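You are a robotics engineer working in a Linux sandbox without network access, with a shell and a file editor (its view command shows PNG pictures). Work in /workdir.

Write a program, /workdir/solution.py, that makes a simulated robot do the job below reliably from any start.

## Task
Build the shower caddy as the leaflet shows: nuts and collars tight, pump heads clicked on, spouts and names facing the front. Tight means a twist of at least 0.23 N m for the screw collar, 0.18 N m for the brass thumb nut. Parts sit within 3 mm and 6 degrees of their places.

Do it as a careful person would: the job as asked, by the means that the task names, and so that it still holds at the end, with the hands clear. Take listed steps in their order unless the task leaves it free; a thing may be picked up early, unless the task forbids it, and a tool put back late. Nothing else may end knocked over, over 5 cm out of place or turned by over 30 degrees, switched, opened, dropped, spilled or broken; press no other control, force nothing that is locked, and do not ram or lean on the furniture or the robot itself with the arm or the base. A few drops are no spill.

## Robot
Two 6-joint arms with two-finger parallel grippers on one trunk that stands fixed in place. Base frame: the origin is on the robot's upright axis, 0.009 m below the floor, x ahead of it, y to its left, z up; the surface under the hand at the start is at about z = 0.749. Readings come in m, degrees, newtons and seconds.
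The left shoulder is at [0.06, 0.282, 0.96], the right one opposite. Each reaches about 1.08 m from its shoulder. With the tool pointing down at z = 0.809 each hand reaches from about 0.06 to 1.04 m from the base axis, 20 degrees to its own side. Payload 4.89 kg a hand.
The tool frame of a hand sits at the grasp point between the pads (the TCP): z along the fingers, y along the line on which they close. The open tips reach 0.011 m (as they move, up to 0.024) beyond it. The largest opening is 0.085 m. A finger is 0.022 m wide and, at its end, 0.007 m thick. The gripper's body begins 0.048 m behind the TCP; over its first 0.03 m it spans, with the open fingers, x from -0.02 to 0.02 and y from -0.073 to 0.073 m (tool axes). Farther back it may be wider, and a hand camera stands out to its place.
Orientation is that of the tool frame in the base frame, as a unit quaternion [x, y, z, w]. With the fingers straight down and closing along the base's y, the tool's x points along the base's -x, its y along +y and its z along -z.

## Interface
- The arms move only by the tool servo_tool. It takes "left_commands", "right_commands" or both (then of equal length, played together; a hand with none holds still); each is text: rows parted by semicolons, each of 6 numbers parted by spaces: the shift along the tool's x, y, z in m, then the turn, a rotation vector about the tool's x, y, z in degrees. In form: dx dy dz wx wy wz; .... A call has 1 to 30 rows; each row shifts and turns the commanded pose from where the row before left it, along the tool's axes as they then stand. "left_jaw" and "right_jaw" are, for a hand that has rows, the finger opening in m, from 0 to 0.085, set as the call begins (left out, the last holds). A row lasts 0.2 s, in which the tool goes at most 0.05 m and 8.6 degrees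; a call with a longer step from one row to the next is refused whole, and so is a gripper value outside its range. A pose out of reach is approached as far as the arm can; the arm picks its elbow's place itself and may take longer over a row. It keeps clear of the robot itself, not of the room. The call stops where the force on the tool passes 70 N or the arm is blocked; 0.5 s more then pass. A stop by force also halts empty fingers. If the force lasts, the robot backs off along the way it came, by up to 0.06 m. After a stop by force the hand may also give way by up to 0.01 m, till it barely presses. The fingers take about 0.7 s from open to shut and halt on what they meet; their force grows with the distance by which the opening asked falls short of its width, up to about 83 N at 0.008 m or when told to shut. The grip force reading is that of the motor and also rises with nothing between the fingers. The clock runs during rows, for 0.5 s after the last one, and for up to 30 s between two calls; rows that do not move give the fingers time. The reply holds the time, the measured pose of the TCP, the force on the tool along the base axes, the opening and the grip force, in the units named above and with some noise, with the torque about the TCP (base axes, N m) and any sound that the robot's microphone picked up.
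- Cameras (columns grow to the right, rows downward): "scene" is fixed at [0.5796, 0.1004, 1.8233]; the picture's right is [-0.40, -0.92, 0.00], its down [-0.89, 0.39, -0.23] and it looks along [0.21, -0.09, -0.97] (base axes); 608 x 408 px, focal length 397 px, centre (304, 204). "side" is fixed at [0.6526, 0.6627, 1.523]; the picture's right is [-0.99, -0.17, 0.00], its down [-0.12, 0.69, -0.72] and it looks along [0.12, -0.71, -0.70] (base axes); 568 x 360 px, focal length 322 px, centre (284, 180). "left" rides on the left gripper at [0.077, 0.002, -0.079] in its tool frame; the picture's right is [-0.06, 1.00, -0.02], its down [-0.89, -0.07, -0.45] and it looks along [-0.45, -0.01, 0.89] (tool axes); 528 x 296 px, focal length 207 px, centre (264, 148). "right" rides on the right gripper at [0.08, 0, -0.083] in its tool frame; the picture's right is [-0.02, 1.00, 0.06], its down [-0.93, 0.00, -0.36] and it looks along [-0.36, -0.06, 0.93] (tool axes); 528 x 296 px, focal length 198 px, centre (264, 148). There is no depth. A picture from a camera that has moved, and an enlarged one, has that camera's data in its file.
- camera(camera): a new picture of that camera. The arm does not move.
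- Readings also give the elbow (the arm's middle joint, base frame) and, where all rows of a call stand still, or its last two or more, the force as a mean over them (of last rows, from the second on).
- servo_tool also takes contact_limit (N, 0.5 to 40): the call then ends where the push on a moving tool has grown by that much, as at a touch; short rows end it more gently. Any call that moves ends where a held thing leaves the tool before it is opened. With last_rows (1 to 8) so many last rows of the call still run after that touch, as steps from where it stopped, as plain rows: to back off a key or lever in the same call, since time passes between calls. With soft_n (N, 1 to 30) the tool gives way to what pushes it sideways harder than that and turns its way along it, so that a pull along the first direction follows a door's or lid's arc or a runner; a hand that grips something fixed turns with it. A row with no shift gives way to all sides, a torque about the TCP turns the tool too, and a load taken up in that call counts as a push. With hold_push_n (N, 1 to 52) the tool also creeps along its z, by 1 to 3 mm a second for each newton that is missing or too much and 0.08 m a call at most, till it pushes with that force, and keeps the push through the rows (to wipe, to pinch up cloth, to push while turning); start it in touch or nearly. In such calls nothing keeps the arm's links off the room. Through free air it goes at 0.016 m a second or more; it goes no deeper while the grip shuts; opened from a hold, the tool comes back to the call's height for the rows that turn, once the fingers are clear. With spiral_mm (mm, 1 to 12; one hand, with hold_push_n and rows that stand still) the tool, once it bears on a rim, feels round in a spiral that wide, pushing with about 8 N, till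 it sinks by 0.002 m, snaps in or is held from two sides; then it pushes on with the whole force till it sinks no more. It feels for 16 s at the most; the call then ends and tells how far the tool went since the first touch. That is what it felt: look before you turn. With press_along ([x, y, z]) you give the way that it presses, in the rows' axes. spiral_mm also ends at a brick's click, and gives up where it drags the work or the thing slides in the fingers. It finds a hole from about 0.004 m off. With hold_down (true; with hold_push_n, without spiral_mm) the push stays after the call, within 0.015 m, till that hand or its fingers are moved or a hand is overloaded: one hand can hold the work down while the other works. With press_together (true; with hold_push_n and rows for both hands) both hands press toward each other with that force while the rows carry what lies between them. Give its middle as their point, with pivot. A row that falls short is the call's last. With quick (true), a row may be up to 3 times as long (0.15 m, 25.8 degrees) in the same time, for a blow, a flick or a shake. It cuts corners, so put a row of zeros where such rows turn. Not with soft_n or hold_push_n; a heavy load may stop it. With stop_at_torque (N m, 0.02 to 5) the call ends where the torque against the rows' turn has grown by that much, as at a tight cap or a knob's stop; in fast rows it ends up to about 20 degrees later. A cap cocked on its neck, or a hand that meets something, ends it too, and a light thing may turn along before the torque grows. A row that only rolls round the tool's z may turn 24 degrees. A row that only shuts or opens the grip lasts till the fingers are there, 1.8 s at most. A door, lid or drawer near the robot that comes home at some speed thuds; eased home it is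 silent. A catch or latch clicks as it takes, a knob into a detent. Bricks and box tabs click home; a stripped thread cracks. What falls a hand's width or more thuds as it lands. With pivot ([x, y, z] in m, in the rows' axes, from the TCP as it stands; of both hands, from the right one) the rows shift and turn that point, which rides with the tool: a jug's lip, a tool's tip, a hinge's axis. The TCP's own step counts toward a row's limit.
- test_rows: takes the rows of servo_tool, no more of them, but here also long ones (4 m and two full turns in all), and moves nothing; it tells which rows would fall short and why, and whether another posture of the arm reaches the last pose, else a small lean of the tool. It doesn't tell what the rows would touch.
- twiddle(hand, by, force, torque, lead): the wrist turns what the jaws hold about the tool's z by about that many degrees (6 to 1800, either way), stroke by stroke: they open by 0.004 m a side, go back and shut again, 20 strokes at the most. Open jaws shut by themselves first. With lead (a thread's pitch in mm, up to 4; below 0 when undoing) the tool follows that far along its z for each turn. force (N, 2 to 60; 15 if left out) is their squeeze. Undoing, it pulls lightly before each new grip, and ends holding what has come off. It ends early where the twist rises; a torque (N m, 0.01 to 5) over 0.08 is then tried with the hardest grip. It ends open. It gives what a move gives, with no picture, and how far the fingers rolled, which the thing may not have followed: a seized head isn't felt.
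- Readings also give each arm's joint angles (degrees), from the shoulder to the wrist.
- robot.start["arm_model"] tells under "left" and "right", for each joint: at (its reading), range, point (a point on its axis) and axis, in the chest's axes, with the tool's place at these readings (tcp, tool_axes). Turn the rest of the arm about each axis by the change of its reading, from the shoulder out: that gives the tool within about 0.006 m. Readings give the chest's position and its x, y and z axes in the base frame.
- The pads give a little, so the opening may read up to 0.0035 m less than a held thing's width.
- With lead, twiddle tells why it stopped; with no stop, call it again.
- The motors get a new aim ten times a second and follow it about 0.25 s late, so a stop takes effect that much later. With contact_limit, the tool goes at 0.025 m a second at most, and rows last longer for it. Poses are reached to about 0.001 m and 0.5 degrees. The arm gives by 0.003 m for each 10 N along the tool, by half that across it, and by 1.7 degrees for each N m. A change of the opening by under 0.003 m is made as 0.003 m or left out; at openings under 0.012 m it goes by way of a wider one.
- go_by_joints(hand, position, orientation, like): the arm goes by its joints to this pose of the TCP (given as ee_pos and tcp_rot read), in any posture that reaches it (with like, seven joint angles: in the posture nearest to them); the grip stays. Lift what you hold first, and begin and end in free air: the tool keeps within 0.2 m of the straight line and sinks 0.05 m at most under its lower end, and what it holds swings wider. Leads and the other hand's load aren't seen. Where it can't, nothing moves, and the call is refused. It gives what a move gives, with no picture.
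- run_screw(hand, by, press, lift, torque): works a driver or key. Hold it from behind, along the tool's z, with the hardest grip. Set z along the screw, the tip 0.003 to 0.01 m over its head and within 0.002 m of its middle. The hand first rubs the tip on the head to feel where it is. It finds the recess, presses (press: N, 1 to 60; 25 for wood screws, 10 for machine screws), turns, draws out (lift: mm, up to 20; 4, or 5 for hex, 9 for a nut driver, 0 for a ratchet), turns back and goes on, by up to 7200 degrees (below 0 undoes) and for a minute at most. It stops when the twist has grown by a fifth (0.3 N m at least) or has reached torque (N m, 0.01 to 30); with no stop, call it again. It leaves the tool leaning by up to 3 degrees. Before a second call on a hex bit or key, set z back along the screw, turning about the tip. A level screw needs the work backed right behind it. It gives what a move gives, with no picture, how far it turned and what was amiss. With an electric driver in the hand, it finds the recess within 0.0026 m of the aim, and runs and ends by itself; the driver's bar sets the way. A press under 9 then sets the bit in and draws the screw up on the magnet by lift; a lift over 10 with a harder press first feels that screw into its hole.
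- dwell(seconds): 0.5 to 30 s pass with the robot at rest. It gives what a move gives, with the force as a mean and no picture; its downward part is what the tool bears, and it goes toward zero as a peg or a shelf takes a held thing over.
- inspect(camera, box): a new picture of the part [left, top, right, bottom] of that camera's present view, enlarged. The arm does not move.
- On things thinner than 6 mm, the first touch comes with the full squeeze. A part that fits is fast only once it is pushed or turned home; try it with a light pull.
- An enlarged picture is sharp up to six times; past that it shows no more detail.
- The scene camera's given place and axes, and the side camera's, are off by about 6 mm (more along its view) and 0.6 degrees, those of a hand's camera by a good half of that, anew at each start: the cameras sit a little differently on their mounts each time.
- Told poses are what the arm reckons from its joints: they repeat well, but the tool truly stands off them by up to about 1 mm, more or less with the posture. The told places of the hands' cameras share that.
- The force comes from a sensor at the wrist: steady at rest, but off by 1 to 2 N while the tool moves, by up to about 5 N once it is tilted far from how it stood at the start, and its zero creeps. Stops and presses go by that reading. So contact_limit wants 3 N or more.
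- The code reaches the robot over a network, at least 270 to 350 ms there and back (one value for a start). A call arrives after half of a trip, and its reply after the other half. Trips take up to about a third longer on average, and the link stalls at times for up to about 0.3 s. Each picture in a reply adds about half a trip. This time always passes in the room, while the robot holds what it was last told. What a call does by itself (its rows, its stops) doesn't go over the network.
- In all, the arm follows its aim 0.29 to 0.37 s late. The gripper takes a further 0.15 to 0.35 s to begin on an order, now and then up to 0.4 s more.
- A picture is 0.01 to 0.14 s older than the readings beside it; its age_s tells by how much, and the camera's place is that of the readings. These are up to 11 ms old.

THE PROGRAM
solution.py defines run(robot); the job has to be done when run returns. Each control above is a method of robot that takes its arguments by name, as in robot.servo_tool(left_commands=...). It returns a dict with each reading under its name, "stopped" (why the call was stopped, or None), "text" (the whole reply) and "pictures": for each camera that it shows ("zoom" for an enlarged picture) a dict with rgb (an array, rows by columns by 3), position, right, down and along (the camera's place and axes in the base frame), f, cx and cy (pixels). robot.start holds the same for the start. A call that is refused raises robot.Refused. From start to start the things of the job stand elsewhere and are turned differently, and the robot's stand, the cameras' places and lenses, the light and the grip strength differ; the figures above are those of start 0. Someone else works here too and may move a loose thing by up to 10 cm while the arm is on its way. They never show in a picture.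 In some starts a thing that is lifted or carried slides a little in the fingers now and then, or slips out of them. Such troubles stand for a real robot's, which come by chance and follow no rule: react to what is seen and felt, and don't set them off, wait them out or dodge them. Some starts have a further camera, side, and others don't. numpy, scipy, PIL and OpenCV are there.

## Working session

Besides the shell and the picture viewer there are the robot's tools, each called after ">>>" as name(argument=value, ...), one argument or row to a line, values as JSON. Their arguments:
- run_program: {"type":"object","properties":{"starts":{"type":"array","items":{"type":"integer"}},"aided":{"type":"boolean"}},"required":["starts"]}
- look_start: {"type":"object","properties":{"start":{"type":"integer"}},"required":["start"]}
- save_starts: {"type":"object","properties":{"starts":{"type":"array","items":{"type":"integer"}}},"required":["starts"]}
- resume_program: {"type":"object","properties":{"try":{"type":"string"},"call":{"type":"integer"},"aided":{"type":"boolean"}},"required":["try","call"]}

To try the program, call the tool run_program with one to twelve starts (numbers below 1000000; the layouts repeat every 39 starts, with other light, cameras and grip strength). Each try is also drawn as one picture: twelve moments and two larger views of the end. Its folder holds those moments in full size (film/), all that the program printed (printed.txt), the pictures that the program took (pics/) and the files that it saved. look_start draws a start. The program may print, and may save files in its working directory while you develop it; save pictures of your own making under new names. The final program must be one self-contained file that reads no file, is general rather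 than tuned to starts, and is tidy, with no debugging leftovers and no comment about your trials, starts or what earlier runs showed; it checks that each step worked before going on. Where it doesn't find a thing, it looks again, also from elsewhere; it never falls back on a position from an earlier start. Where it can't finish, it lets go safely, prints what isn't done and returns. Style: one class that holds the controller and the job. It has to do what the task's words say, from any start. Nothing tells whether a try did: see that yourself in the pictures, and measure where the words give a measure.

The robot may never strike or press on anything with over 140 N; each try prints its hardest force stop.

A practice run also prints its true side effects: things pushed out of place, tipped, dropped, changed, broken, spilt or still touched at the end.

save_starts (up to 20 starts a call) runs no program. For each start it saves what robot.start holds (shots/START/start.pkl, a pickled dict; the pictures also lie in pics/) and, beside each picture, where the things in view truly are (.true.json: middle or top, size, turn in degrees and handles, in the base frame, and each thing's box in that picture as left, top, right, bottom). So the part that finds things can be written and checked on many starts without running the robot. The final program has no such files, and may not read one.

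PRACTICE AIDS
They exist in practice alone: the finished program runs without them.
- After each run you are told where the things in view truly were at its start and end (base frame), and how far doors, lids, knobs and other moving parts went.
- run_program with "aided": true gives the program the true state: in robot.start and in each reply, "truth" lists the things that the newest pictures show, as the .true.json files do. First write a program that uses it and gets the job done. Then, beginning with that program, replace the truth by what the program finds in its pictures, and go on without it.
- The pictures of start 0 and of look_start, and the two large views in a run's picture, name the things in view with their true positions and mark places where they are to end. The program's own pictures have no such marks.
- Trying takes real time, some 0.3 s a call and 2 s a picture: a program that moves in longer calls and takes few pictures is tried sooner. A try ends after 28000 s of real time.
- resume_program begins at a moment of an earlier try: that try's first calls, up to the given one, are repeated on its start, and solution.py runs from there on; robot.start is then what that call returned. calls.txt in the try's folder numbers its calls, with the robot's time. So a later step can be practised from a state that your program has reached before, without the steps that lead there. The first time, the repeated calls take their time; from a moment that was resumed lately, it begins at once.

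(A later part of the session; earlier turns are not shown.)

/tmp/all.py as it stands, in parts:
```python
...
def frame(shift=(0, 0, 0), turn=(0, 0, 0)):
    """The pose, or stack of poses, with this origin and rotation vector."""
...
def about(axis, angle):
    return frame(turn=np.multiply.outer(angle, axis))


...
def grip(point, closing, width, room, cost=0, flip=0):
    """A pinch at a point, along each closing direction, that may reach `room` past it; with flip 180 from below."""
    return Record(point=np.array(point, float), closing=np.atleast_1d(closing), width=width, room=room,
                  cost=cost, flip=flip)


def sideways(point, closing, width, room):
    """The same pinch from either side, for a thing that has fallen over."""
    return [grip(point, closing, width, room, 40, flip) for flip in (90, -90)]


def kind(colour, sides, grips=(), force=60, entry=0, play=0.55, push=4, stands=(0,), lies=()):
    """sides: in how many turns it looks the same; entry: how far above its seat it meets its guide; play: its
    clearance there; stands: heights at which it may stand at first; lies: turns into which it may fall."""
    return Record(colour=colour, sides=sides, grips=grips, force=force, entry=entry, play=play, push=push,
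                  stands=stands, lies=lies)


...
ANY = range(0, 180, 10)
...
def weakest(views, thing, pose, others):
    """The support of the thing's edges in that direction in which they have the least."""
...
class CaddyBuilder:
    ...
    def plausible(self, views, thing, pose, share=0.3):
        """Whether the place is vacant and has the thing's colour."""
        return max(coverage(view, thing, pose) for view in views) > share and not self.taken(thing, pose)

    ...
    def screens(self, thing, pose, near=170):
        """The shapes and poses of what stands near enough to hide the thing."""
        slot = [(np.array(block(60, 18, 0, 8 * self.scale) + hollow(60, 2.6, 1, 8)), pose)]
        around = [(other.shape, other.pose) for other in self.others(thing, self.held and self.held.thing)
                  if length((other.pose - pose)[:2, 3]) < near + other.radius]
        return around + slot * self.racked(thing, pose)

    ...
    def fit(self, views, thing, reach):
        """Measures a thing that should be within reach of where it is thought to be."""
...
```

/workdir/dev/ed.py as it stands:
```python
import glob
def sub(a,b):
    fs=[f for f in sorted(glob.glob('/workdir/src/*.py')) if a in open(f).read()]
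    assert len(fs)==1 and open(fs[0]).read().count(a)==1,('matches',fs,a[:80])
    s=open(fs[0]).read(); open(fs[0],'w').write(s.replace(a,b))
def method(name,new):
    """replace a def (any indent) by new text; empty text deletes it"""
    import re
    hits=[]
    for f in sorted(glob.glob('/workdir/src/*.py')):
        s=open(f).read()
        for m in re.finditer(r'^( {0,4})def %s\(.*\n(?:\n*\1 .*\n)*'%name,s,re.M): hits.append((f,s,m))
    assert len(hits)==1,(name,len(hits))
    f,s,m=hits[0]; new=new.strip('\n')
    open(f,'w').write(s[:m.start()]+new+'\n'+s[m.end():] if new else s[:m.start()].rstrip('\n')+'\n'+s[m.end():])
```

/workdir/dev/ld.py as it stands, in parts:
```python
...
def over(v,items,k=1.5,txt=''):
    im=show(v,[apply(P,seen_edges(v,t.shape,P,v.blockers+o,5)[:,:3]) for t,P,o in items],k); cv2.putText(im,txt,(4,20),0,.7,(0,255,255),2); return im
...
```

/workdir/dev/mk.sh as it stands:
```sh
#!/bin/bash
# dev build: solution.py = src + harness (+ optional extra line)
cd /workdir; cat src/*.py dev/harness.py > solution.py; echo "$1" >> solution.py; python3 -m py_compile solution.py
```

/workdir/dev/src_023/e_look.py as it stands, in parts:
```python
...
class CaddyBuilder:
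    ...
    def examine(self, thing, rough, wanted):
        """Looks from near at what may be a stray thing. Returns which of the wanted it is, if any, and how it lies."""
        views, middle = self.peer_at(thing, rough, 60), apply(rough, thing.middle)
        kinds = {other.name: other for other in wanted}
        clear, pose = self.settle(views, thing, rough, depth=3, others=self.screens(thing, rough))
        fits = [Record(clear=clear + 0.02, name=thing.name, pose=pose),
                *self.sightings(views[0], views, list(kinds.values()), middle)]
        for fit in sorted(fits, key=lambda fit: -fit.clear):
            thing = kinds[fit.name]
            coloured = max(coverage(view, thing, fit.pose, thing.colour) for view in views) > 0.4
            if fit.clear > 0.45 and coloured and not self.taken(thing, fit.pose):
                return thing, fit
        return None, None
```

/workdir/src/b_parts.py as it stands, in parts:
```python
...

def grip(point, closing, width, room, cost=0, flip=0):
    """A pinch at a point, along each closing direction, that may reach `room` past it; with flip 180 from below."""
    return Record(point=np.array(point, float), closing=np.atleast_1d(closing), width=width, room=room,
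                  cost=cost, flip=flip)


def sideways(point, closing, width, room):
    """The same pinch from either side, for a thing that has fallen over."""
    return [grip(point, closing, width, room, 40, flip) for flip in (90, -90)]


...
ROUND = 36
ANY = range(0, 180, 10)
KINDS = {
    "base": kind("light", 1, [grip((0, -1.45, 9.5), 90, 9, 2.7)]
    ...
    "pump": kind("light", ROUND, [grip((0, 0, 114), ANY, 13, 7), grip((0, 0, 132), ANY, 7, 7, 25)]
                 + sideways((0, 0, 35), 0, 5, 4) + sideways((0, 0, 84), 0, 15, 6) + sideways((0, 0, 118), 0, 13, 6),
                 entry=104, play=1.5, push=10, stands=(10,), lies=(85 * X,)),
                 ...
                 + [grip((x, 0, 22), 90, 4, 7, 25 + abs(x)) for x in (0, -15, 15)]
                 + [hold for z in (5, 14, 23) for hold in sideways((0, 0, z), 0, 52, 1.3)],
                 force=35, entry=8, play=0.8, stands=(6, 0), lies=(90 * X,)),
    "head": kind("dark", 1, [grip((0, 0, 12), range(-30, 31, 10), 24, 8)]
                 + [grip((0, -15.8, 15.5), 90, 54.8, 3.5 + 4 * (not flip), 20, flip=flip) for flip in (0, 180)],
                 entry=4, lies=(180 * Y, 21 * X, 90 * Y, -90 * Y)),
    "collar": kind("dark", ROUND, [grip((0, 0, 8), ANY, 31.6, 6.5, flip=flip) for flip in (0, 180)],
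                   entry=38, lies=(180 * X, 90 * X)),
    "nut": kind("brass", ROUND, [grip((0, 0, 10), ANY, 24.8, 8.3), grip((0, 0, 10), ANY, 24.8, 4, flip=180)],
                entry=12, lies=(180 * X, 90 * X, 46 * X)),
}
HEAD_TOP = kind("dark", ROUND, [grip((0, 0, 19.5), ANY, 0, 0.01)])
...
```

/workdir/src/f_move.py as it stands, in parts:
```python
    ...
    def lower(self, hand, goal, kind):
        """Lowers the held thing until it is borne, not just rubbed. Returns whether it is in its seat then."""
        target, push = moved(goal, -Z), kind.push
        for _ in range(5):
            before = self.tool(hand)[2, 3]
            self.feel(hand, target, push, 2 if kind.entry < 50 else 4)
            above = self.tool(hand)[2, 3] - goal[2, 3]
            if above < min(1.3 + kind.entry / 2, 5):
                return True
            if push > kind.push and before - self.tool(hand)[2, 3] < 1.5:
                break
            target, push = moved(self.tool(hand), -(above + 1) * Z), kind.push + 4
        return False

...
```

```bash
cd /workdir && sed -n 260,520p src/e_look.py
```

```text
        """Measures a thing that should be within reach of where it is thought to be."""
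        freedom = (2 if len(views) > 1 else 0.25, self.screens(thing, thing.pose))
        clear, pose = self.settle(views, thing, thing.pose, reach, 4, *freedom)
        if clear < 0.6:
            wider = self.settle(views, thing, thing.pose, 22, 16, *freedom)
            clear, pose = wider if wider[0] > max(clear + 0.12, 0.5) else (clear, pose)
        if clear < 0.35:
            if not thing.seat and thing is not self.base:
                self.lose(thing, thing.pose)
            raise RuntimeError(f"the {thing.name} is not where it should be")
        self.correct(thing, pose)

    def lose(self, thing, pose):
        """Forgets a thing, but for where it last was."""
        if thing is self.base:
            thing.pose = frame((*pose[:2, 3], self.table), heading(pose) * Z)
        else:
            self.things = self.others(thing)
            self.lost = [*self.lost[-2:], Record(name=thing.name, pose=thing.pose, spot=(*pose[:2, 3], self.table))]

    def correct(self, thing, pose):
        """Notes a thing's pose. With the base or the lock plate on it, the whole caddy shifts and turns."""
        if thing is self.base or thing is self.landmark():
            was = thing.pose
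            shift, turn = (pose - was)[:3, 3] * (1, 1, 0), wrap(heading(pose) - heading(was)) * Z
            for other in self.things:
                if other.seat or other is self.base:
                    other.pose = moved(other.pose, shift, turn, was[:3, 3])
        thing.pose = pose

    def landmark(self):
        """The part by which the caddy is best seen from above."""
        return next((plate for plate in self.known("plate") if plate.seat), self.base)

    def find_caddy(self, views, pivot):
        """Measures the caddy, which may have been shifted or have turned about the pivot."""
        landmark, fits = self.landmark(), []
        for swing, reach in ((0, 4), (50, 14), (30, 110)):
            poses = moved(landmark.pose, turn=np.outer(np.arange(-swing, swing + 1, 2), Z), pivot=pivot)
            fits.append(self.settle(views, landmark, sweep(views[0], landmark, poses, reach)[1], 8, 2))
        clear, pose = max(fits, key=lambda fit: fit[0])
        if clear < 0.3:
            raise RuntimeError("the caddy is not to be seen")
        self.correct(landmark, pose)

    def look_from(self, hand, poses, points, margin):
        """Close-ups of the points from each pose, the last one first. The hand stands at the first pose."""
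        views = [self.close_up(hand, points, margin)]
        for pose in poses[1:]:
            self.steer(hand, pose)
            views.insert(0, self.close_up(hand, points, margin))
        return views

    def peer_at(self, thing, pose, height, turn=0):
        """Close-ups, by the nearer hand, of where a thing would be in this pose."""
        middle = apply(pose, thing.middle)
        hand = "left" if middle[1] > 0 else "right"
        home = reachable(hand, frame(middle + (height + thing.radius) * Z, turn * Z) @ about(Y, -10) @ DOWN)
        home = reachable(hand, moved(home, max(20 - self.clearance(hand, 85, 12)(home), 0) * Z))
        poses = self.vantages(hand, home, 85)
        self.travel(hand, poses[0], 85)
        return self.look_from(hand, poses, apply(pose, thing.corners), 22)

    def locate(self, hand, thing, reach):
        """Measures a thing from where the hand is and from beside that. Returns the first picture."""
        poses = self.vantages(hand, self.tool(hand), self.gap(hand))[::-1]
        views = self.look_from(hand, poses, self.visible(thing), reach + 3)[::-1]
        self.fit(views, thing, reach)
        return views[0]

    def visible(self, thing):
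        """The corners of a thing, less those that are sunk in a bottle or a rack."""
        low = 95 * self.scale if thing.name == "pump" and thing.pose[2, 2] > 0.9 else 0
        return apply(thing.pose, thing.corners[thing.corners[:, 2] >= low])

    def lettered(self, view, thing):
        """A name plate's pose, turned so that the lettering is on its front and, if that is in view, upright."""
        facing = np.sign(apply(inverse(thing.pose), view.pose[:3, 3])[1])
        face = np.mgrid[-21:21:0.25, :1, 10.5:22:0.5].T[:, 0] + 2 * facing * Y
        tones = np.log(sample(view.light, project(view, apply(thing.pose, self.scale * face))).sum(-1) + 0.003)
        strokes = abs(ndimage.gaussian_filter(tones, (2, 1)) - ndimage.gaussian_filter(tones, (2, 10))).mean(1)
        in_view = strokes.max() > 0.06
        pose = thing.pose @ about(Z, 180 * (in_view == (facing > 0)))
        if in_view and face[strokes.argmax(), 0, 2] < 13.5:
            return moved(pose, turn=180 * pose[:3, 1], pivot=apply(pose, thing.middle))
        return pose

    def read_name(self, thing):
        """Looks at a name plate's face and turns its pose so that the lettering is on its front."""
        along = thing.pose[:2, 0] * np.sign(thing.pose[1, 0])
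        views = self.peer_at(thing, thing.pose, 45, np.degrees(np.arctan2(-along[0], along[1])))
        self.fit(views, thing, 14)
        thing.pose, thing.checked = self.lettered(views[0], thing), True

    def map_floor(self, views):
        """Maps the table top, with the stands on it as low humps and the leaflet as a high one."""
        ground = np.dstack([np.moveaxis(np.indices(MAP_SIZE), 0, -1) * CELL + MAP_CORNER, np.full(MAP_SIZE, self.table)])
        bare = np.zeros(MAP_SIZE, np.uint8)
        for view in views:
            pixels = project(view, ground)
            bare |= sample(shade(view, "table"), pixels, cv2.INTER_NEAREST) & within(view, pixels)
        patches, _ = ndimage.label(narrowed(bare, 6))
        top = cv2.findNonZero((patches == 1 + np.bincount(patches.ravel())[1:].argmax()).astype(np.uint8))
        top = widened(fill(np.zeros(MAP_SIZE, np.uint8), [top[:, 0]], 1), 3)
        loose = fill(np.zeros(MAP_SIZE, np.uint8), [ground_plan(apply(thing.pose, thing.corners)) for thing in self.things
                                                    if thing.name not in ("plate", "name")], 1)
        unexplained = top & (1 - bare) & (1 - widened(loose, 8))
        self.floor = np.where(top, self.table, self.table - 50).astype(np.float32)
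        self.floor[widened(narrowed(unexplained, 3), 3) > 0] = self.table + 11 * self.scale
        self.floor[widened(narrowed(unexplained, 48), 68) & unexplained > 0] = self.table + 300

    def taken(self, thing, pose):
        """Whether a known thing, its through holes included, already fills the place."""
        core = apply(pose, thing.middle + 0.7 * (thing.corners - thing.middle))
        solids = [(other.shape[(other.shape[:, 8] > 0) | (other.shape[:, 4] > 0)], inverse(other.pose))
                  for other in self.others(thing) if other.name not in ("rack", "base")]
        return any(np.mean(distance(shape, apply(back, core)) < 1) > 0.15 for shape, back in solids)

    def missing(self):
        """New things for all of the kit that is not known, in groups that may be mistaken for each other."""
        groups = [[(name, None, 1)] for name in ("base", "plate", "tray", "rack")]
        groups += [[(name, colour, 1)] for name in ("bottle", "name") for colour in self.COLOURS]
        groups += [[("pump", None, 3)], [("head", None, 3), ("collar", None, 3)], [("nut", None, 2)]]
        groups = [[self.new_thing(name, colour) for name, colour, count in group
                   for _ in range(count - len(self.known(name, colour)))] for group in groups]
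        return [group for group in groups if group]

    def known(self, name, colour=None):
        return [thing for thing in self.things if thing.name == name and colour in (None, thing.colour)]

    def aim_at_fingers(self, hand, views):
        """Corrects a hand camera's place so that it sees the pads where they are."""
        pads = pad_edges(self.gap(hand))
        grain = cv2.GaussianBlur(sum(view.grain for view in views), (0, 0), 1.5)
        shifts = np.mgrid[-10:10.1:1, -10:10.1:0.8, -12:12.1:1].reshape(3, -1).T
        pixels = project(views[0], pads[::3, :3] - shifts[:, None], self.mount[hand])
        normals = edge_pixels(views[0], pads[::3], np.eye(4), self.mount[hand])[1]
        rough = moved(self.mount[hand], shifts[(sample(grain, pixels) * doubled(normals)).sum((1, 2)).argmax()])
        x = adjust([(view, pads) for view in views], lambda x: [(np.eye(4), moved(rough, x[:3], x[3:]))] * len(views),
                   (3, 3, 3, 0.3, 0.3, 0.3), (3, 2, 1.5, 1, 0.7))
        self.fix[hand] = inverse(self.mount[hand]) @ moved(rough, x[:3], x[3:])
        for view in views:
            view.pose = view.told @ self.fix[hand]

    def gauge(self, views):
        """Finds the base and, from where the hands' sight lines to it meet, the kit's size and the table's height."""
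        for view in views:
            guesses = []
            for self.scale in (0.94, 1.0, 1.06):
                base = self.new_thing("base")
                for pixel, reach in self.blobs(view, base):
                    score, pose = self.match(view, base, self.resting(base)[0], pixel, reach)
                    guesses += [(score, self.scale, base, pose @ about(Z, turn)) for turn in (0, 180)]
            fits = [(*self.settle([view], base, pose, 12, depth=20), scale, base)
                    for _, scale, base, pose in sorted(guesses, key=lambda guess: -guess[0])[:6]]
            clear, pose, self.scale, base = max(fits, key=lambda fit: fit[0], default=(0, None, 1.0, None))
            if clear > 0.4:
                break
        else:
            raise RuntimeError("the base is not to be seen")
        eye = view.pose[:3, 3]
        stretch = (self.table - eye[2]) / (pose[2, 3] - eye[2])
        self.scale *= stretch
        base, pose = self.new_thing("base"), moved(pose, (pose[:3, 3] - eye) * (stretch - 1))
        fits = [(view.pose[:3, 3], *self.settle([view], base, pose, 35, 2, 20)) for view in views]
        good = sorted(fits[1:], key=lambda fit: -fit[1])[:4]
        system = np.vstack([np.c_[np.eye(3), eye - seen[:3, 3]] for eye, _, seen in good])
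        *where, stretch = np.linalg.lstsq(system, np.concatenate([eye for eye, _, _ in good]), rcond=None)[0]
        self.scale, self.table = self.scale * stretch, where[2]
        base = self.new_thing("base")
        base.pose = frame(where, heading(good[0][2]) * Z)
        self.base, self.things = base, [base]
        eye, _, seen = fits[0]
        views[0].pose = moved(views[0].pose, where - (eye + (seen[:3, 3] - eye) * stretch))
        self.fix["scene"] = inverse(views[0].told) @ views[0].pose

    def calibrate(self, views, things):
        """Fits the cameras' places, the kit's size and the table's height to the pads and to these things."""
        cameras = list(self.fix)
        items = [(view, i, seen_edges(view, thing.shape, thing.pose, view.blockers + self.screens(thing, thing.pose), 6))
                 for view in views for i, thing in enumerate(things)]
        items = [item for item in items if len(item[2]) >= 12]
        items += [(view, None, pad_edges(self.gap(view.camera))) for view in views if view.camera in HANDS]

        def unpack(x):
            fixes = {camera: self.fix[camera] @ frame(part[:3], part[3:])
                     for camera, part in zip(cameras, x[2:20].reshape(3, 6))}
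            return fixes, [moved(thing.pose, (dx, dy, x[1]), turn * Z)
                           for thing, (dx, dy, turn) in zip(things, x[20:].reshape(-1, 3))]

        def place(x):
            fixes, poses = unpack(x)
            grow = np.diag([1 + x[0]] * 3 + [1])
            return [(view.tool if i is None else poses[i] @ grow, view.told @ fixes[view.camera]) for view, i, _ in items]

        sigmas = [0.02, 5] + [10] * 3 + [0.6] * 3 + ([2] * 3 + [0.3] * 3) * 2 + [3, 3, 1] * len(things)
        x = adjust([(view, found) for view, _, found in items], place, sigmas, (3, 2, 1.5, 1, 1))
        self.fix, poses = unpack(x)
        self.scale, self.table = self.scale * (1 + x[0]), self.table + x[1]
        for thing in self.things:
            vars(thing).update(vars(self.new_thing(thing.name, thing.colour)), pose=moved(thing.pose, x[1] * Z))
        for thing, pose in zip(things, poses):
            thing.pose = pose
        for view in views:
            view.pose = view.told @ self.fix[view.camera]

    def first_look(self):
        views = self.survey()
        for hand in HANDS:
            self.aim_at_fingers(hand, [view for view in views if view.camera == hand])
        self.gauge(views)
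        self.calibrate(views, self.things)
        for name in ("plate", "tray"):
            self.spot(views, [self.new_thing(name)])
        self.calibrate(views, self.things)
        for group in self.missing():
            if group[0].name in ("rack", "bottle"):
                self.spot(views, group)
        self.map_floor(views)
        for group in self.missing():
            self.spot(views, group)
        self.calibrate(views, [thing for thing in self.things if thing.name in ("base", "plate", "collar", "nut")])
        self.map_floor(views)
        if self.missing():
            self.review()

    def review(self):
        """Looks the table over again: forgets what is not where it was, and finds what is missing."""
        views = self.survey()
        self.find_caddy(views, self.base.pose[:3, 3])
        for thing in self.others(self.base):
            if not thing.seat:
                clear, _ = refine(views, thing, thing.pose, (2, 2, 0.3, 0.1, 0.1, 2),
                                  others=self.screens(thing, thing.pose))
                if clear < 0.4:
                    self.lose(thing, thing.pose)
        for group in self.missing():
            for thing in group:
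                thing.astray = thing.name != "rack"
            self.spot(views, group)

    def examine(self, thing, rough, wanted):
        """Looks from near at what may be a stray thing. Returns which of the wanted it is, if any, and how it lies."""
        views, kinds = self.peer_at(thing, rough, 60), {other.name: other for other in wanted}
        searched = [self.unexplained(view, thing.colour) for view in views]
        clear, pose = self.settle(searched, thing, rough, depth=3, others=self.screens(thing, rough))
        fits = [Record(clear=clear + 0.02, name=thing.name, pose=pose),
                *self.sightings(searched[0], searched, list(kinds.values()), [(apply(rough, thing.middle), 40)])]
        for fit in sorted(fits, key=lambda fit: -fit.clear):
            if fit.clear > 0.45 and self.plausible(views, kinds[fit.name], fit.pose, 0.4):
                return kinds[fit.name], fit
        return None, None
```

```bash
cd /workdir && cat src/d_plan.py && grep -n "def weakest" -A14 src/c_vision.py && cat dev/lie.py
```

```text
# ---------------------------------------------------------------- reach and room

CELL, MAP_CORNER, MAP_SIZE = 1.5, np.array([400, -900]), (640, 1200)
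FULL_SPAN, FULL_SPIN, FULL_LEAN = 806, 170, 52
STILL, DOWN = np.eye(4), about(Y, 180)
HAND_SKIN = skin(HAND_SHAPE, 16)


def cells(points):
    index = np.clip((points[..., :2] - MAP_CORNER) / CELL + 0.5, 0, np.array(MAP_SIZE) - 1).astype(int)
    return index[..., 0], index[..., 1]


def ground_plan(corners):
    return ((corners[:, :2] - MAP_CORNER) / CELL)[:, ::-1]


def widened(chart, margin):
    size = 2 * round(margin / CELL) + 1
    return cv2.dilate(chart, cv2.getStructuringElement(cv2.MORPH_ELLIPSE, (size, size)))


def narrowed(mask, margin):
    return 1 - widened(1 - mask, margin)


def relief(floor, things):
    """The height map of these things on the floor."""
    chart = floor.copy()
    for corners in sorted((apply(thing.pose, hull) for thing in things for hull in thing.hulls),
                          key=lambda corners: corners[:, 2].max()):
        fill(chart, [ground_plan(corners)], float(corners[:, 2].max()))
    for tray in (thing for thing in things if thing.name == "tray"):
        inside = apply(tray.pose, hulls(abs(tray.shape))[1])
        fill(chart, [ground_plan(inside)], float(inside[:, 2].min()))
    return np.maximum(chart, floor)


def underside(shape):
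    """Points over the bottom and the sides of a shape."""
    x, y, a, b, z, _, r, _, _ = shape[0]
    grid = np.mgrid[-a:a + 0.1:16, -b:b + 0.1:16, :1].reshape(3, -1).T
    return np.vstack([grid + (x, y, z), skin(shape, 16)])


def headroom(chart, points):
    """How far the lowest of each set of points lies above a height map."""
    return (points[..., 2] - chart[cells(points)]).min(-1, initial=999)


def posture(hand, tools):
    """For tool poses: the arm's span, the last joint's angle, the way out from the shoulder, the arm's underside."""
    side = HANDS[hand]
    shoulder = np.array([60, 420 * side, 960])
    wrist = tools[..., :3, 3] - 242 * tools[..., :3, 2] - shoulder
    swing = np.arctan2(wrist[..., 1], wrist[..., 0]) + side * np.arcsin(134 / np.maximum(length(wrist[..., :2]), 134))
    outward = np.stack([np.cos(swing), np.sin(swing), 0 * swing], -1)
    across = np.cross(Z, outward)
    link = unit(np.cross(tools[..., :3, 2], across))
    forearm = wrist - 100 * link + 134 * side * across
    spin = np.degrees(np.arctan2((link * tools[..., :3, 1]).sum(-1), -(link * tools[..., :3, 0]).sum(-1)))
    underside = [share * forearm - side * aside * across - 52 * Z
                 for share in (1.04, 1, 0.95, 0.89, 0.83, 0.77) for aside in range(-50, 180 if share > 0.9 else 50, 45)]
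    return Record(span=length(forearm), spin=spin, outward=outward, underside=shoulder + np.stack(underside, -2))


def grasps(thing, scale):
    """All tool poses, in the thing's frame, that pinch it. Those of one family differ only by its symmetry."""
    found, outside = [], skin(thing.shape, 16)
    for hold in thing.kind.grips:
        closing, tilt = (grid.ravel() for grid in np.meshgrid(np.r_[hold.closing, hold.closing + 180], range(-50, 51, 5)))
        fingers = finger_shape(hold.width * scale + 2)
        sin, cos = abs(np.sin(np.radians(tilt))), np.cos(np.radians(tilt))
        aside = np.maximum(11 - hold.room * scale / (2 * sin + 1e-9), 0)
        depth = (hold.room * scale - (11 - aside) * sin) / cos
        on_pad = np.c_[-np.sign(tilt) * aside, 0 * tilt, tip(hold.width * scale) - depth]
        poses = frame(hold.point * scale) @ about(Z, closing - 90) @ about(Y, 180 + hold.flip + tilt) @ frame(-on_pad)
        found += [Record(pose=pose, hold=hold, point=hold.point * scale, width=hold.width * scale, closing=turn,
                         tilt=slant, cost=hold.cost + 0.5 * abs(slant),
                         family=(*np.round(back[:3, 3], 1), slant + hold.flip, turn % (360 // thing.kind.sides)))
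                  for pose, back, turn, slant in zip(poses, inverse(poses), closing, tilt)
                  if distance(HAND_SHAPE, apply(back, outside)).min() > 6
                  and (hold.flip % 180 == 0 or distance(fingers, apply(back, outside)).min() > 0)]
    return found


def strain(hand, tools, opening, charts, lift):
    """A cost for each tool pose, for reach and for tight quarters; infinite where the hand cannot get there."""
    low, high = posture(hand, tools), posture(hand, moved(tools, lift * Z))
    span = np.maximum(low.span, high.span)
    cost = np.maximum(span - 770, 0) / 3 + (low.spin / 60) ** 2 + 60 * abs(tools[:, 2, 1])
    cost[(span > FULL_SPAN) | (span < 300) | (abs(low.spin) > FULL_SPIN) | (lean(tools) > FULL_LEAN)] = np.inf
    live = np.isfinite(cost)
    fingers = apply(tools[live], skin(finger_shape(opening), 6))
    body = np.concatenate([apply(tools[live], HAND_SKIN), low.underside[live]], axis=1)
    for points, margin, room, price in ((fingers, 2, 0.3, np.inf), (fingers, 5, 0.3, 12), (fingers, 10, 0.3, 4),
                                        (body, 10, 6, np.inf), (body, 20, 16, 10)):
        cost[live] += np.where(headroom(charts[margin], points) < room, price, 0)
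    return cost


def pair(picks, places):
    """The cheapest plan to take a thing by one of the picks and set it down by one of the places."""
    plans = [Record(cost=cost + places[key][0] + grasp.cost, hand=key[0], pick=grasp, place=places[key][1])
             for key, (cost, grasp) in picks.items() if key in places]
    return min(plans, key=lambda plan: plan.cost, default=None)


def glide(hand, start, goal, shares):
    """Poses on the way between two poses; the hand turns the way round that its last joint allows."""
    ends = np.array([start, goal])
    headings = heading(ends @ DOWN)
    leans = turn_between(about(Z, headings) @ DOWN, ends)
    arms = posture(hand, ends)
    wanted = np.diff(np.degrees(np.arctan2(arms.outward[:, 1], arms.outward[:, 0])) - arms.spin)[0]
    twist = wanted + wrap(headings[1] - headings[0] - wanted)
    blend = np.c_[1 - shares, shares]
    return frame(blend @ ends[:, :3, 3], blend @ leans) @ about(Z, headings[0] + shares * twist) @ DOWN


def straight(start, goal, step=40.0, turn=7.5):
    """The poses, one for each row, that lead from the start to the goal."""
    shift, rotation = goal[:3, 3] - start[:3, 3], turn_between(start, goal)
    count = int(max(length(shift) / step, length(rotation) / turn)) + 1
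    shares = np.arange(1, count + 1)[:, None] / count
    return list(moved(start, shares * shift, shares * rotation))


def eased(start, goal):
    """As straight, but with a short first and last row."""
    shift, rotation = goal[:3, 3] - start[:3, 3], turn_between(start, goal)
    if length(shift) < 12:
        return straight(start, goal)
    share = min(8 / length(shift), 0.3)
    first, last = (moved(start, part * shift, part * rotation) for part in (share, 1 - share))
    return straight(start, first) + straight(first, last) + straight(last, goal)


def steps_along(poses):
    return list(inverse(np.array(poses[:-1])) @ np.array(poses[1:]))


def station(hand, point, turn, tilt):
    """A tool pose given for the left hand, mirrored for the right one."""
    return frame(np.multiply(point, (1, HANDS[hand], 1)), HANDS[hand] * turn * Z) @ about(Y, -tilt) @ DOWN


def reachable(hand, tools):
    """Tool poses drawn back toward the shoulder as far as they are out of reach."""
    arms = posture(hand, tools)
    return moved(tools, -np.maximum(arms.span - FULL_SPAN - 5, 0)[..., None] * arms.outward)


def route(hand, start, goal, room):
    """Poses that rise, cross and stop over the goal. room(tools) tells how far each pose could sink."""
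    count = len(straight(start, goal)) + 1
    while length(turn_between(*np.swapaxes([glide(hand, start, goal, np.array([i, i + 1]) / count)
                                            for i in (0, count // 2, count - 1)], 0, 1))).max() > 7.5:
        count += 2
    dense = glide(hand, start, goal, np.linspace(0, 1, 6 * count + 1))
    for _ in range(3):
        least = dense[:, 2, 3] - room(dense)
        least[[0, -1]] = np.maximum(least[[0, -1]], (start[2, 3], goal[2, 3]))
        least = ndimage.maximum_filter1d(least, 13)
        dense[:, 2, 3] = np.minimum(np.maximum.accumulate(least), np.maximum.accumulate(least[::-1])[::-1])
        if posture(hand, dense).span.max() < FULL_SPAN + 7:
            break
        dense = reachable(hand, dense)
    return dense[::6]
233:def weakest(views, thing, pose, others):
234-    """The support of the thing's edges in that direction in which they have the least."""
235-    shown, expected = np.zeros((2, 2)), np.eye(2)
236-    for view in views:
237-        pixels, normals = edge_pixels(view, seen_edges(view, thing.shape, pose, [*view.blockers, *others]), pose)
238-        if len(pixels):
239-            shown += normals.T * (sample(view.grain, pixels) * doubled(normals)).sum(1) @ normals
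240-            expected += normals.T @ normals
241-    return np.linalg.eigvals(inverse(expected) @ shown).real.min()
242-
243-
244-def coverage(view, thing, pose):
245-    """The share of the thing's outline in the picture that has its colour."""
246-    area = fill(np.zeros(view.size[::-1], np.uint8), silhouette(view, thing, pose), 1)
247-    for shape, place in view.blockers:
# dry run: can each kind be brought to its seat from each way of lying?
from sim import *
import sim
def go(a):
    name,k=a; out=[]; t0=time.process_time()
    for hd in range(0,360,72):
        c=load('looks/c19.pkl'); R=c.robot=Fake(c); o=R.out; c.station_both(*c.PARK); stub(c,o)
        for s in c.steps:
            if s.name==name: break
            t=[t for t in c.known(s.name,s.colour) if not t.seat][0]; t.pose=c.seat(s); t.seat=s; c.fasten(t); s.done=True
        t=c.known(name,s.colour)[0]; t.astray=True; P=c.resting(t,True)[-len(t.kind.lies):][k]; t.pose=c.clearings(t,about(Z,[hd])@P,(830,330))[0]
        c.things=[x for x in c.things if x is t or x.name!=name]
        try: c.install(s)
        except RuntimeError as e: o.append('!!'+str(e)[:30])
        out.append(' '.join(x[4:] if x[3]==':' else x for x in o if x[0]!='~'))
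    return '%s %s cpu%.0f: '%(name,KINDS[name].lies[k],time.process_time()-t0)+' | '.join(out)
if __name__=='__main__':
    for r in mp.Pool(2).imap(go,[(n,k) for n in sys.argv[1:] for k in range(len(KINDS[n].lies))]): print(r,flush=True)
```

```bash
cd /workdir/dev && cp -r ../src src_025 && cat > p14.py <<'EOF'
from ed import *
sub('''def grip(point, closing, width, room, cost=0, flip=0):
    """A pinch at a point, along each closing direction, that may reach `room` past it; with flip 180 from below."""
    return Record(point=np.array(point, float), closing=np.atleast_1d(closing), width=width, room=room,
                  cost=cost, flip=flip)''','''def grip(point, closing, width, room, cost=0, flip=0, roll=0):
    """A pinch at a point, along each closing direction, that may reach `room` past it.

    With flip 180 it comes from below; with roll 90 it closes on the thing's top and bottom.
    """
    return Record(point=np.array(point, float), closing=np.atleast_1d(closing), width=width, room=room,
                  cost=cost, flip=flip, roll=roll)''')
method('sideways','''def sideways(point, closing, width, room, roll=0):
    """The same pinch from either side, for a thing that has fallen over."""
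    return [grip(point, closing, width, room, 40, flip, roll) for flip in (90, -90)]''')
sub('''        poses = frame(hold.point * scale) @ about(Z, closing - 90) @ about(Y, 180 + hold.flip + tilt) @ frame(-on_pad)
''','''        poses = (frame(hold.point * scale, hold.roll * Y) @ about(Z, closing - 90) @ about(Y, 180 + hold.flip + tilt)
                 @ frame(-on_pad))
''')
sub('''                 + sideways((0, 0, 35), 0, 5, 4) + sideways((0, 0, 84), 0, 15, 6) + sideways((0, 0, 118), 0, 13, 6),''',
'''                 + sideways((0, 0, 35), LEVEL, 5, 4) + sideways((0, 0, 84), LEVEL, 15, 6)
                 + sideways((0, 0, 118), LEVEL, 13, 6),''')
sub('''ANY = range(0, 180, 10)
''','''ANY, LEVEL = range(0, 180, 10), (-20, 0, 20)
''')
sub('''sideways((0, 0, z), 0, 52, 1.3)],''','''sideways((0, 0, z), 0, 52, 1.3)]
                 + [hold for x in (-15, 0, 15) for hold in sideways((x, 0, 14), 0, 28, 1.3, roll=90)],''')
sub('''20, flip=flip) for flip in (0, 180)],
''','''20, flip=flip) for flip in (0, 180)]
                 + sideways((0, 0, 9.75), 90, 19.5, 7, roll=90)[:0] + sideways((0, -15.8, 15.5), 90, 54.8, 4),
'''.replace('sideways((0, 0, 9.75), 90, 19.5, 7, roll=90)[:0] + ',''))
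sub('''31.6, 6.5, flip=flip) for flip in (0, 180)],
''','''31.6, 6.5, flip=flip) for flip in (0, 180)]
                   + sideways((0, 0, 8), LEVEL, 31.6, 8),
''')
sub('''grip((0, 0, 10), ANY, 24.8, 4, flip=180)],
''','''grip((0, 0, 10), ANY, 24.8, 4, flip=180)]
                + sideways((0, 0, 10), LEVEL, 24.8, 8),
''')
sub('''            if fit.clear > 0.45 and self.plausible(views, kinds[fit.name], fit.pose, 0.4):
                return kinds[fit.name], fit
''','''            thing = kinds[fit.name]
            if (fit.clear > 0.45 and self.plausible(views, thing, fit.pose, 0.4)
                    and weakest(views, thing, fit.pose, self.screens(thing, fit.pose)) > 0.2):
                return thing, fit
''')
sub('min(1.3 + kind.entry / 2, 5)','min(0.8 + kind.entry / 2, 5)')
EOF
python3 p14.py && ./mk.sh && time python3 lie.py name nut collar head pump 2>&1 | cut -c1-420
```

```text
name [90.  0.  0.] cpu19: l40(62) r-15(12) | l0(40) l40(60) r-15(12) | l40(60) r-15(12) | l-40(61) l-15(8) | l-40(60) l-15(8)
nut [180.   0.   0.] cpu12: l40(21) l-40(20) | l40(21) l-40(20) | l40(22) l-40(20) | l40(22) l-40(20) | l40(22) l-40(20)
nut [90.  0.  0.] cpu5: l40(92) | l50(25) l-40(20) | l-50(28) | l-40(24) | l-40(27)
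nut [46.  0.  0.] cpu4: l20(16) | l-20(10) | l-10(8) | l-10(9) | l10(10)
collar [180.   0.   0.] cpu12: l40(20) r-40(24) | l40(20) r-40(24) | l40(20) r-40(24) | l40(20) r-40(24) | l40(20) r-40(24)
collar [90.  0.  0.] cpu5: l-45(28) | l-40(28) l-40(26) | l-45(28) | l-45(30) | l-40(32)
head [  0. 180.   0.] cpu38: l-40(40) l40(40) l-15(8) | l40(41) r-40(41) l-15(8) | l-40(41) r-40(42) l-15(8) | l-40(41) r-40(42) l-15(8) | l40(41) r-40(41) l-15(8)
head [21.  0.  0.] cpu2: l-15(10) | l-10(28) | l-15(13) | l-15(9) | l-15(8)
head [ 0. 90.  0.] cpu23: l0(40) l-40(40) l-15(8) | l-40(41) l-15(8) | l-40(46) l-15(8) | l50(46) l-15(8) | l-45(44) l-15(8)
head [ -0. -90.  -0.] cpu18: l50(45) l-15(8) | l-40(44) l-15(8) | l-50(57) l-15(8) | l-50(56) l-15(8) | l-40(43) l-15(8)
pump [85.  0.  0.] cpu5: l-35(19) | l0(41) l-35(18) | l-50(47) | l-35(20) | l50(28)
real	1m15.575s
user	2m20.931s
sys	0m2.845s
```

```bash
cd /workdir
cat dev/harness.py; tail -3 solution.py
```

```text
# ======================= dev harness
import time as _t, pickle as _p, os as _os, traceback as _tb
np.set_printoptions(precision=1, suppress=True, linewidth=200)
_log = open('log.txt', 'w', buffering=1); _S = Record(n=0, c=None, k=0, t0=_t.time()); _os.makedirs('ov', exist_ok=True)
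def _say(*a): print('%6.1f #%d' % (_S.c.reading['time_s'], _S.n), *a, file=_log)
def _P(p): return '%s h%.1f t%.1f' % (p[:3, 3], heading(p), np.degrees(np.arccos(min(1, p[2, 2]))))
class _R:
    def __init__(s, r): s.r = r; s.start = r.start; s.Refused = r.Refused
    def __getattr__(s, name):
        def f(**k):
            r = getattr(s.r, name)(**k); _S.n += 1
            if name == 'servo_tool':
                h = 'left' if 'left_commands' in k else 'right'
                ex = [l.replace("; the commanded pose now lies on the row's line, as far along as the tool got", '')[:170] for l in r['text'].split('\n') if not l.startswith(('left_', 'right_', 'chest', 'time_s', 'left joints', 'right joints'))]
                print('%6.1f #%d   .' % (r['time_s'], _S.n), h[0], k[h + '_commands'].count(';') + 1, *[a[:5] + '=%.3g' % v for a, v in k.items() if not isinstance(v, (str, list))], 1000 * np.array(r[h + '_ee_pos']), 'F', np.array(r[h + '_contact_force']), 'T', *r[h + '_wrist_torque'], 'gap %.1f %.0f' % (1000 * r[h + '_finger_gap'], r[h + '_gripper_force']), 'e%.0f s%.0f' % tuple(r[h + '_joint angles'][3::3]), *ex, file=_log)
            elif 'truth' in r: _S.truth = r['truth']
            return r
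        return f
def _draw(view, items, tag):
    im = cv2.resize((255 * view.light[..., ::-1] ** .42).clip(0, 255).astype('u1'), None, fx=1.5, fy=1.5, interpolation=cv2.INTER_CUBIC) if not hasattr(view, 'im') else view.im
    for (shape, pose, others), c in items:
        for u in project(view, apply(pose, seen_edges(view, shape, pose, view.blockers + others, 6)[:, :3])): cv2.circle(im, tuple(np.round(((u + .5) * 1.5 - .5) * 16).astype(int)), 14, c, -1, cv2.LINE_AA, 4)
    cv2.putText(im, '%d %s' % (view.n, tag), (4, 42 if hasattr(view, 'im') else 20), 0, .7, (0, 255, 255), 2); view.im = im
    cv2.imwrite('ov/%04d.jpg' % view.n, im)
def _wrap(name, before=None, after=None):
    f = getattr(CaddyBuilder, name)
    def g(s, *a, **k):
        m = before(s, *a, **k) if before else None; r = None
        try: r = f(s, *a, **k); return r
        except Exception as e:
            if not hasattr(e, 'told'): e.told = 1; _say('!!!', name, repr(e)[:200])
            raise
        finally:
            if after: after(s, m, r, *a, **k)
    setattr(CaddyBuilder, name, g)
_refine = refine
def refine(*a, **k):
    r = _refine(*a, **k); _S.clear = r[0]; return r
def _dump(s, tag): _p.dump({k: v for k, v in vars(s).items() if k not in ('robot', 'grasps', 'lens', 'reading') and (k != 'floor' or tag == 'first')} | ({'lens': s.lens} if tag == 'first' else {}) | {'reading': {k: v for k, v in s.reading.items() if k != 'pictures'}}, open('ov/%s.pkl' % tag, 'wb'))
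def _fit(s, m, r, views, thing, *a, **k):
    mid = Z * 115 * s.scale if thing.name == 'pump' else thing.middle
    _say('fit', thing.name, thing.colour, '%.2f' % _S.clear, _P(thing.pose), 'moved', apply(thing.pose - m, mid), turn_between(m, thing.pose), [v.n for v in views])
    for view in views: _draw(view, [((thing.shape, thing.pose, s.screens(thing, thing.pose)), (0, 0, 255))], '%s %.2f' % (thing.name, _S.clear))
_wrap('fit', lambda s, v, t, *a, **k: t.pose, _fit)
def _cg(s, m, r, view, *a):
    if not s.held: return
    t = s.held.thing; _say('grip', t.name, '%.2f' % _S.clear, 'foot', (s.held.offset - m)[:3, 3], turn_between(m, s.held.offset)); _draw(view, [((t.shape, s.in_hand(), []), (0, 255, 0))], 'held %.2f' % _S.clear)
_wrap('check_grip', lambda s, *a: s.held.offset, _cg)
_wrap('close_up', None, lambda s, *a, **k: _dump(s, '%04d' % _S.n)); _wrap('develop', None, lambda s, m, r, *a: setattr(r, 'n', _S.n))
_wrap('reach_for', lambda s, t, p: _say('HOVER', t.name, t.colour, _P(t.pose), p.hand, 'tilt', p.pick.tilt, 'closing', p.pick.closing, p.place.closing, 'at', p.pick.point, 'cost %.0f' % p.cost))
_wrap('install', lambda s, st: _say('== STEP', st.name, st.colour, st.place, 'real %.0f cpu %.0f' % (_t.time() - _S.t0, _t.process_time())))
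def _fl(s, *a):
    _say('LOOK s=%.4f z=%.1f' % (s.scale, s.table), 'missing', [(t.name, t.colour) for g in s.missing() for t in g]); _dump(s, 'first' if not _S.k else 'look%04d' % _S.n); _S.k += 1
_wrap('first_look', None, _fl); _wrap('review', lambda s, *a: _dump(s, 'pre%04d' % _S.n), _fl)
_wrap('base_move', None, lambda s, m, r: _say('BASE', _P(s.base.pose), '->', r and (_P(r.caddy.pose), [t.name for t in r.in_the_way], [(p.hand, p.pick.tilt) for p in r.plans], r.lift)))
_wrap('stroke_plan', None, lambda s, m, r, t: r and _say('SCREW', r[0], 'tilt', r[1].tilt, 'arc', 10 * len(r[2]) - 10))
_wrap('feel', None, lambda s, m, r, h, goal, *a, **k: _say('feel', r, (s.tool(h) - goal)[:3, 3]))
_wrap('seek', None, lambda s, m, r, seat: s.held and _say('SEEK', r, (s.in_hand() - seat)[:3, 3], turn_between(seat, s.in_hand())))
_wrap('peer_at', None, lambda s, m, r, *a: setattr(_S, 'views', r))
def _ex(s, m, r, t, rough, w):
    if not r: return
    if r[0]: r[0].ex = 1
    _say('EXAM', t.name, _P(rough), '->', r[0] and '%s %.2f %s' % (r[0].name, r[1].clear, _P(r[1].pose)), [v.n for v in _S.views])
    for v in _S.views: _draw(v, [((r[0].shape, r[1].pose, []), (0, 0, 255)) if r[0] else ((t.shape, rough, []), (255, 0, 255))], 'exam ' + t.name)
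_wrap('examine', None, _ex)
_travel = CaddyBuilder.travel; _S.rng = None
def _tr(s, hand, goal, jaw=None):
    D = globals().get('DROP', [])
    if s.held and s.held.thing.name in D and not hasattr(s.held.thing, 'ex') and not s.held.thing.astray:
        D.remove(s.held.thing.name); _S.rng = _S.rng or np.random.default_rng(int(s.table * 1000)); way = s.path(hand, goal, s.gap(hand))
        k = min(int(_S.rng.integers(3, 11)), max(len(way) - 3, 1)); s.lead(hand, way[:k]); _say('DROP', s.held.thing.name, _P(s.in_hand()))
        s.lead(hand, way[k:k + 4] or way[-1:], jaw=s.gap(hand) + 9); s.dropped()
    _travel(s, hand, goal, jaw)
CaddyBuilder.travel = _tr
_wrap('stopover', None, lambda s, m, r, *a: r and _say('STOP', _P(r[0])))
_wrap('lettered', None, lambda s, m, r, v, t: _say('NAME', t.colour, turn_between(t.pose, r)))
_wrap('twist', None, lambda s, m, r, h: _S.tw.append(r)); _S.tw = []
_wrap('tighten', lambda s, *a: _S.tw.clear(), lambda s, m, r, h, *a: _say('TIGHT', r, 'grip %.0f' % s.reading[h + '_gripper_force'], *_S.tw))
_wrap('find_caddy', lambda s, *a: s.base.pose, lambda s, m, r, *a: _say('FOLLOW', (s.base.pose - m)[:3, 3], turn_between(m, s.base.pose)))
CaddyBuilder.TRIES = 3
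for _n in ('take', 'insert', 'screw', 'click_on', 'bring_base', 'put_down', 'build'): _wrap(_n)
def run(robot):
    c = _S.c = CaddyBuilder(_R(robot))
    if 'STEPS' in globals(): c.steps = [c.steps[i] for i in STEPS]
    if globals().get('LAX'):
        CaddyBuilder.screw = lambda s, t: setattr(t, 'fast', True); ps = c.persist
        def lax(s, a, *k):
            r = ps(a, *k)
            if k and not r: _say('!!! GAVE UP', k[0].name); k[0].done = True; c.persist(c.free_hands); [setattr(x, 'done', True) for x in c.steps if k[0].name in ('bottle', 'pump') and x.name in ('pump', 'collar', 'head') and x.place[0] == k[0].place[0]]; return True
            return r
        CaddyBuilder.persist = lax
    try: c.build()
    except Exception: print('\n'.join(l[:110] for l in _tb.format_exc().split('\n') if '^^' not in l and '~~' not in l)[-700:]); return
    _say('END real %.0f cpu %.0f' % (_t.time() - _S.t0, _t.process_time())); _dump(c, 'end')
def resumed(robot, run, tag):
    """builder with the pickled state of an earlier run"""
    d = '/workdir/runs/' + run.replace('_', '_start') + '/ov/'; r = _R(robot); now = robot.start
    r.start = _p.load(open('/workdir/shots/%d/start.pkl' % (int(run.split('_')[1]) % 39), 'rb')); c = _S.c = CaddyBuilder(r)
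    vars(c).update(_p.load(open(d + 'first.pkl', 'rb'))); vars(c).update(_p.load(open(d + ('%04d' % tag if isinstance(tag, int) else tag) + '.pkl', 'rb'))); c.note(now); _S.k = 0
    for t in c.things: vars(t).update({k: v for k, v in vars(c.new_thing(t.name, t.colour)).items() if k not in ('pose', 'seat', 'checked', 'fast', 'astray') or not hasattr(t, k)})
    _dump(c, 'first'); return c
    for t in c.things: vars(t).update({k: v for k, v in vars(c.new_thing(t.name, t.colour)).items() if k not in ('pose', 'seat', 'checked', 'fast', 'astray') or not hasattr(t, k)})
    _dump(c, 'first'); return c
```

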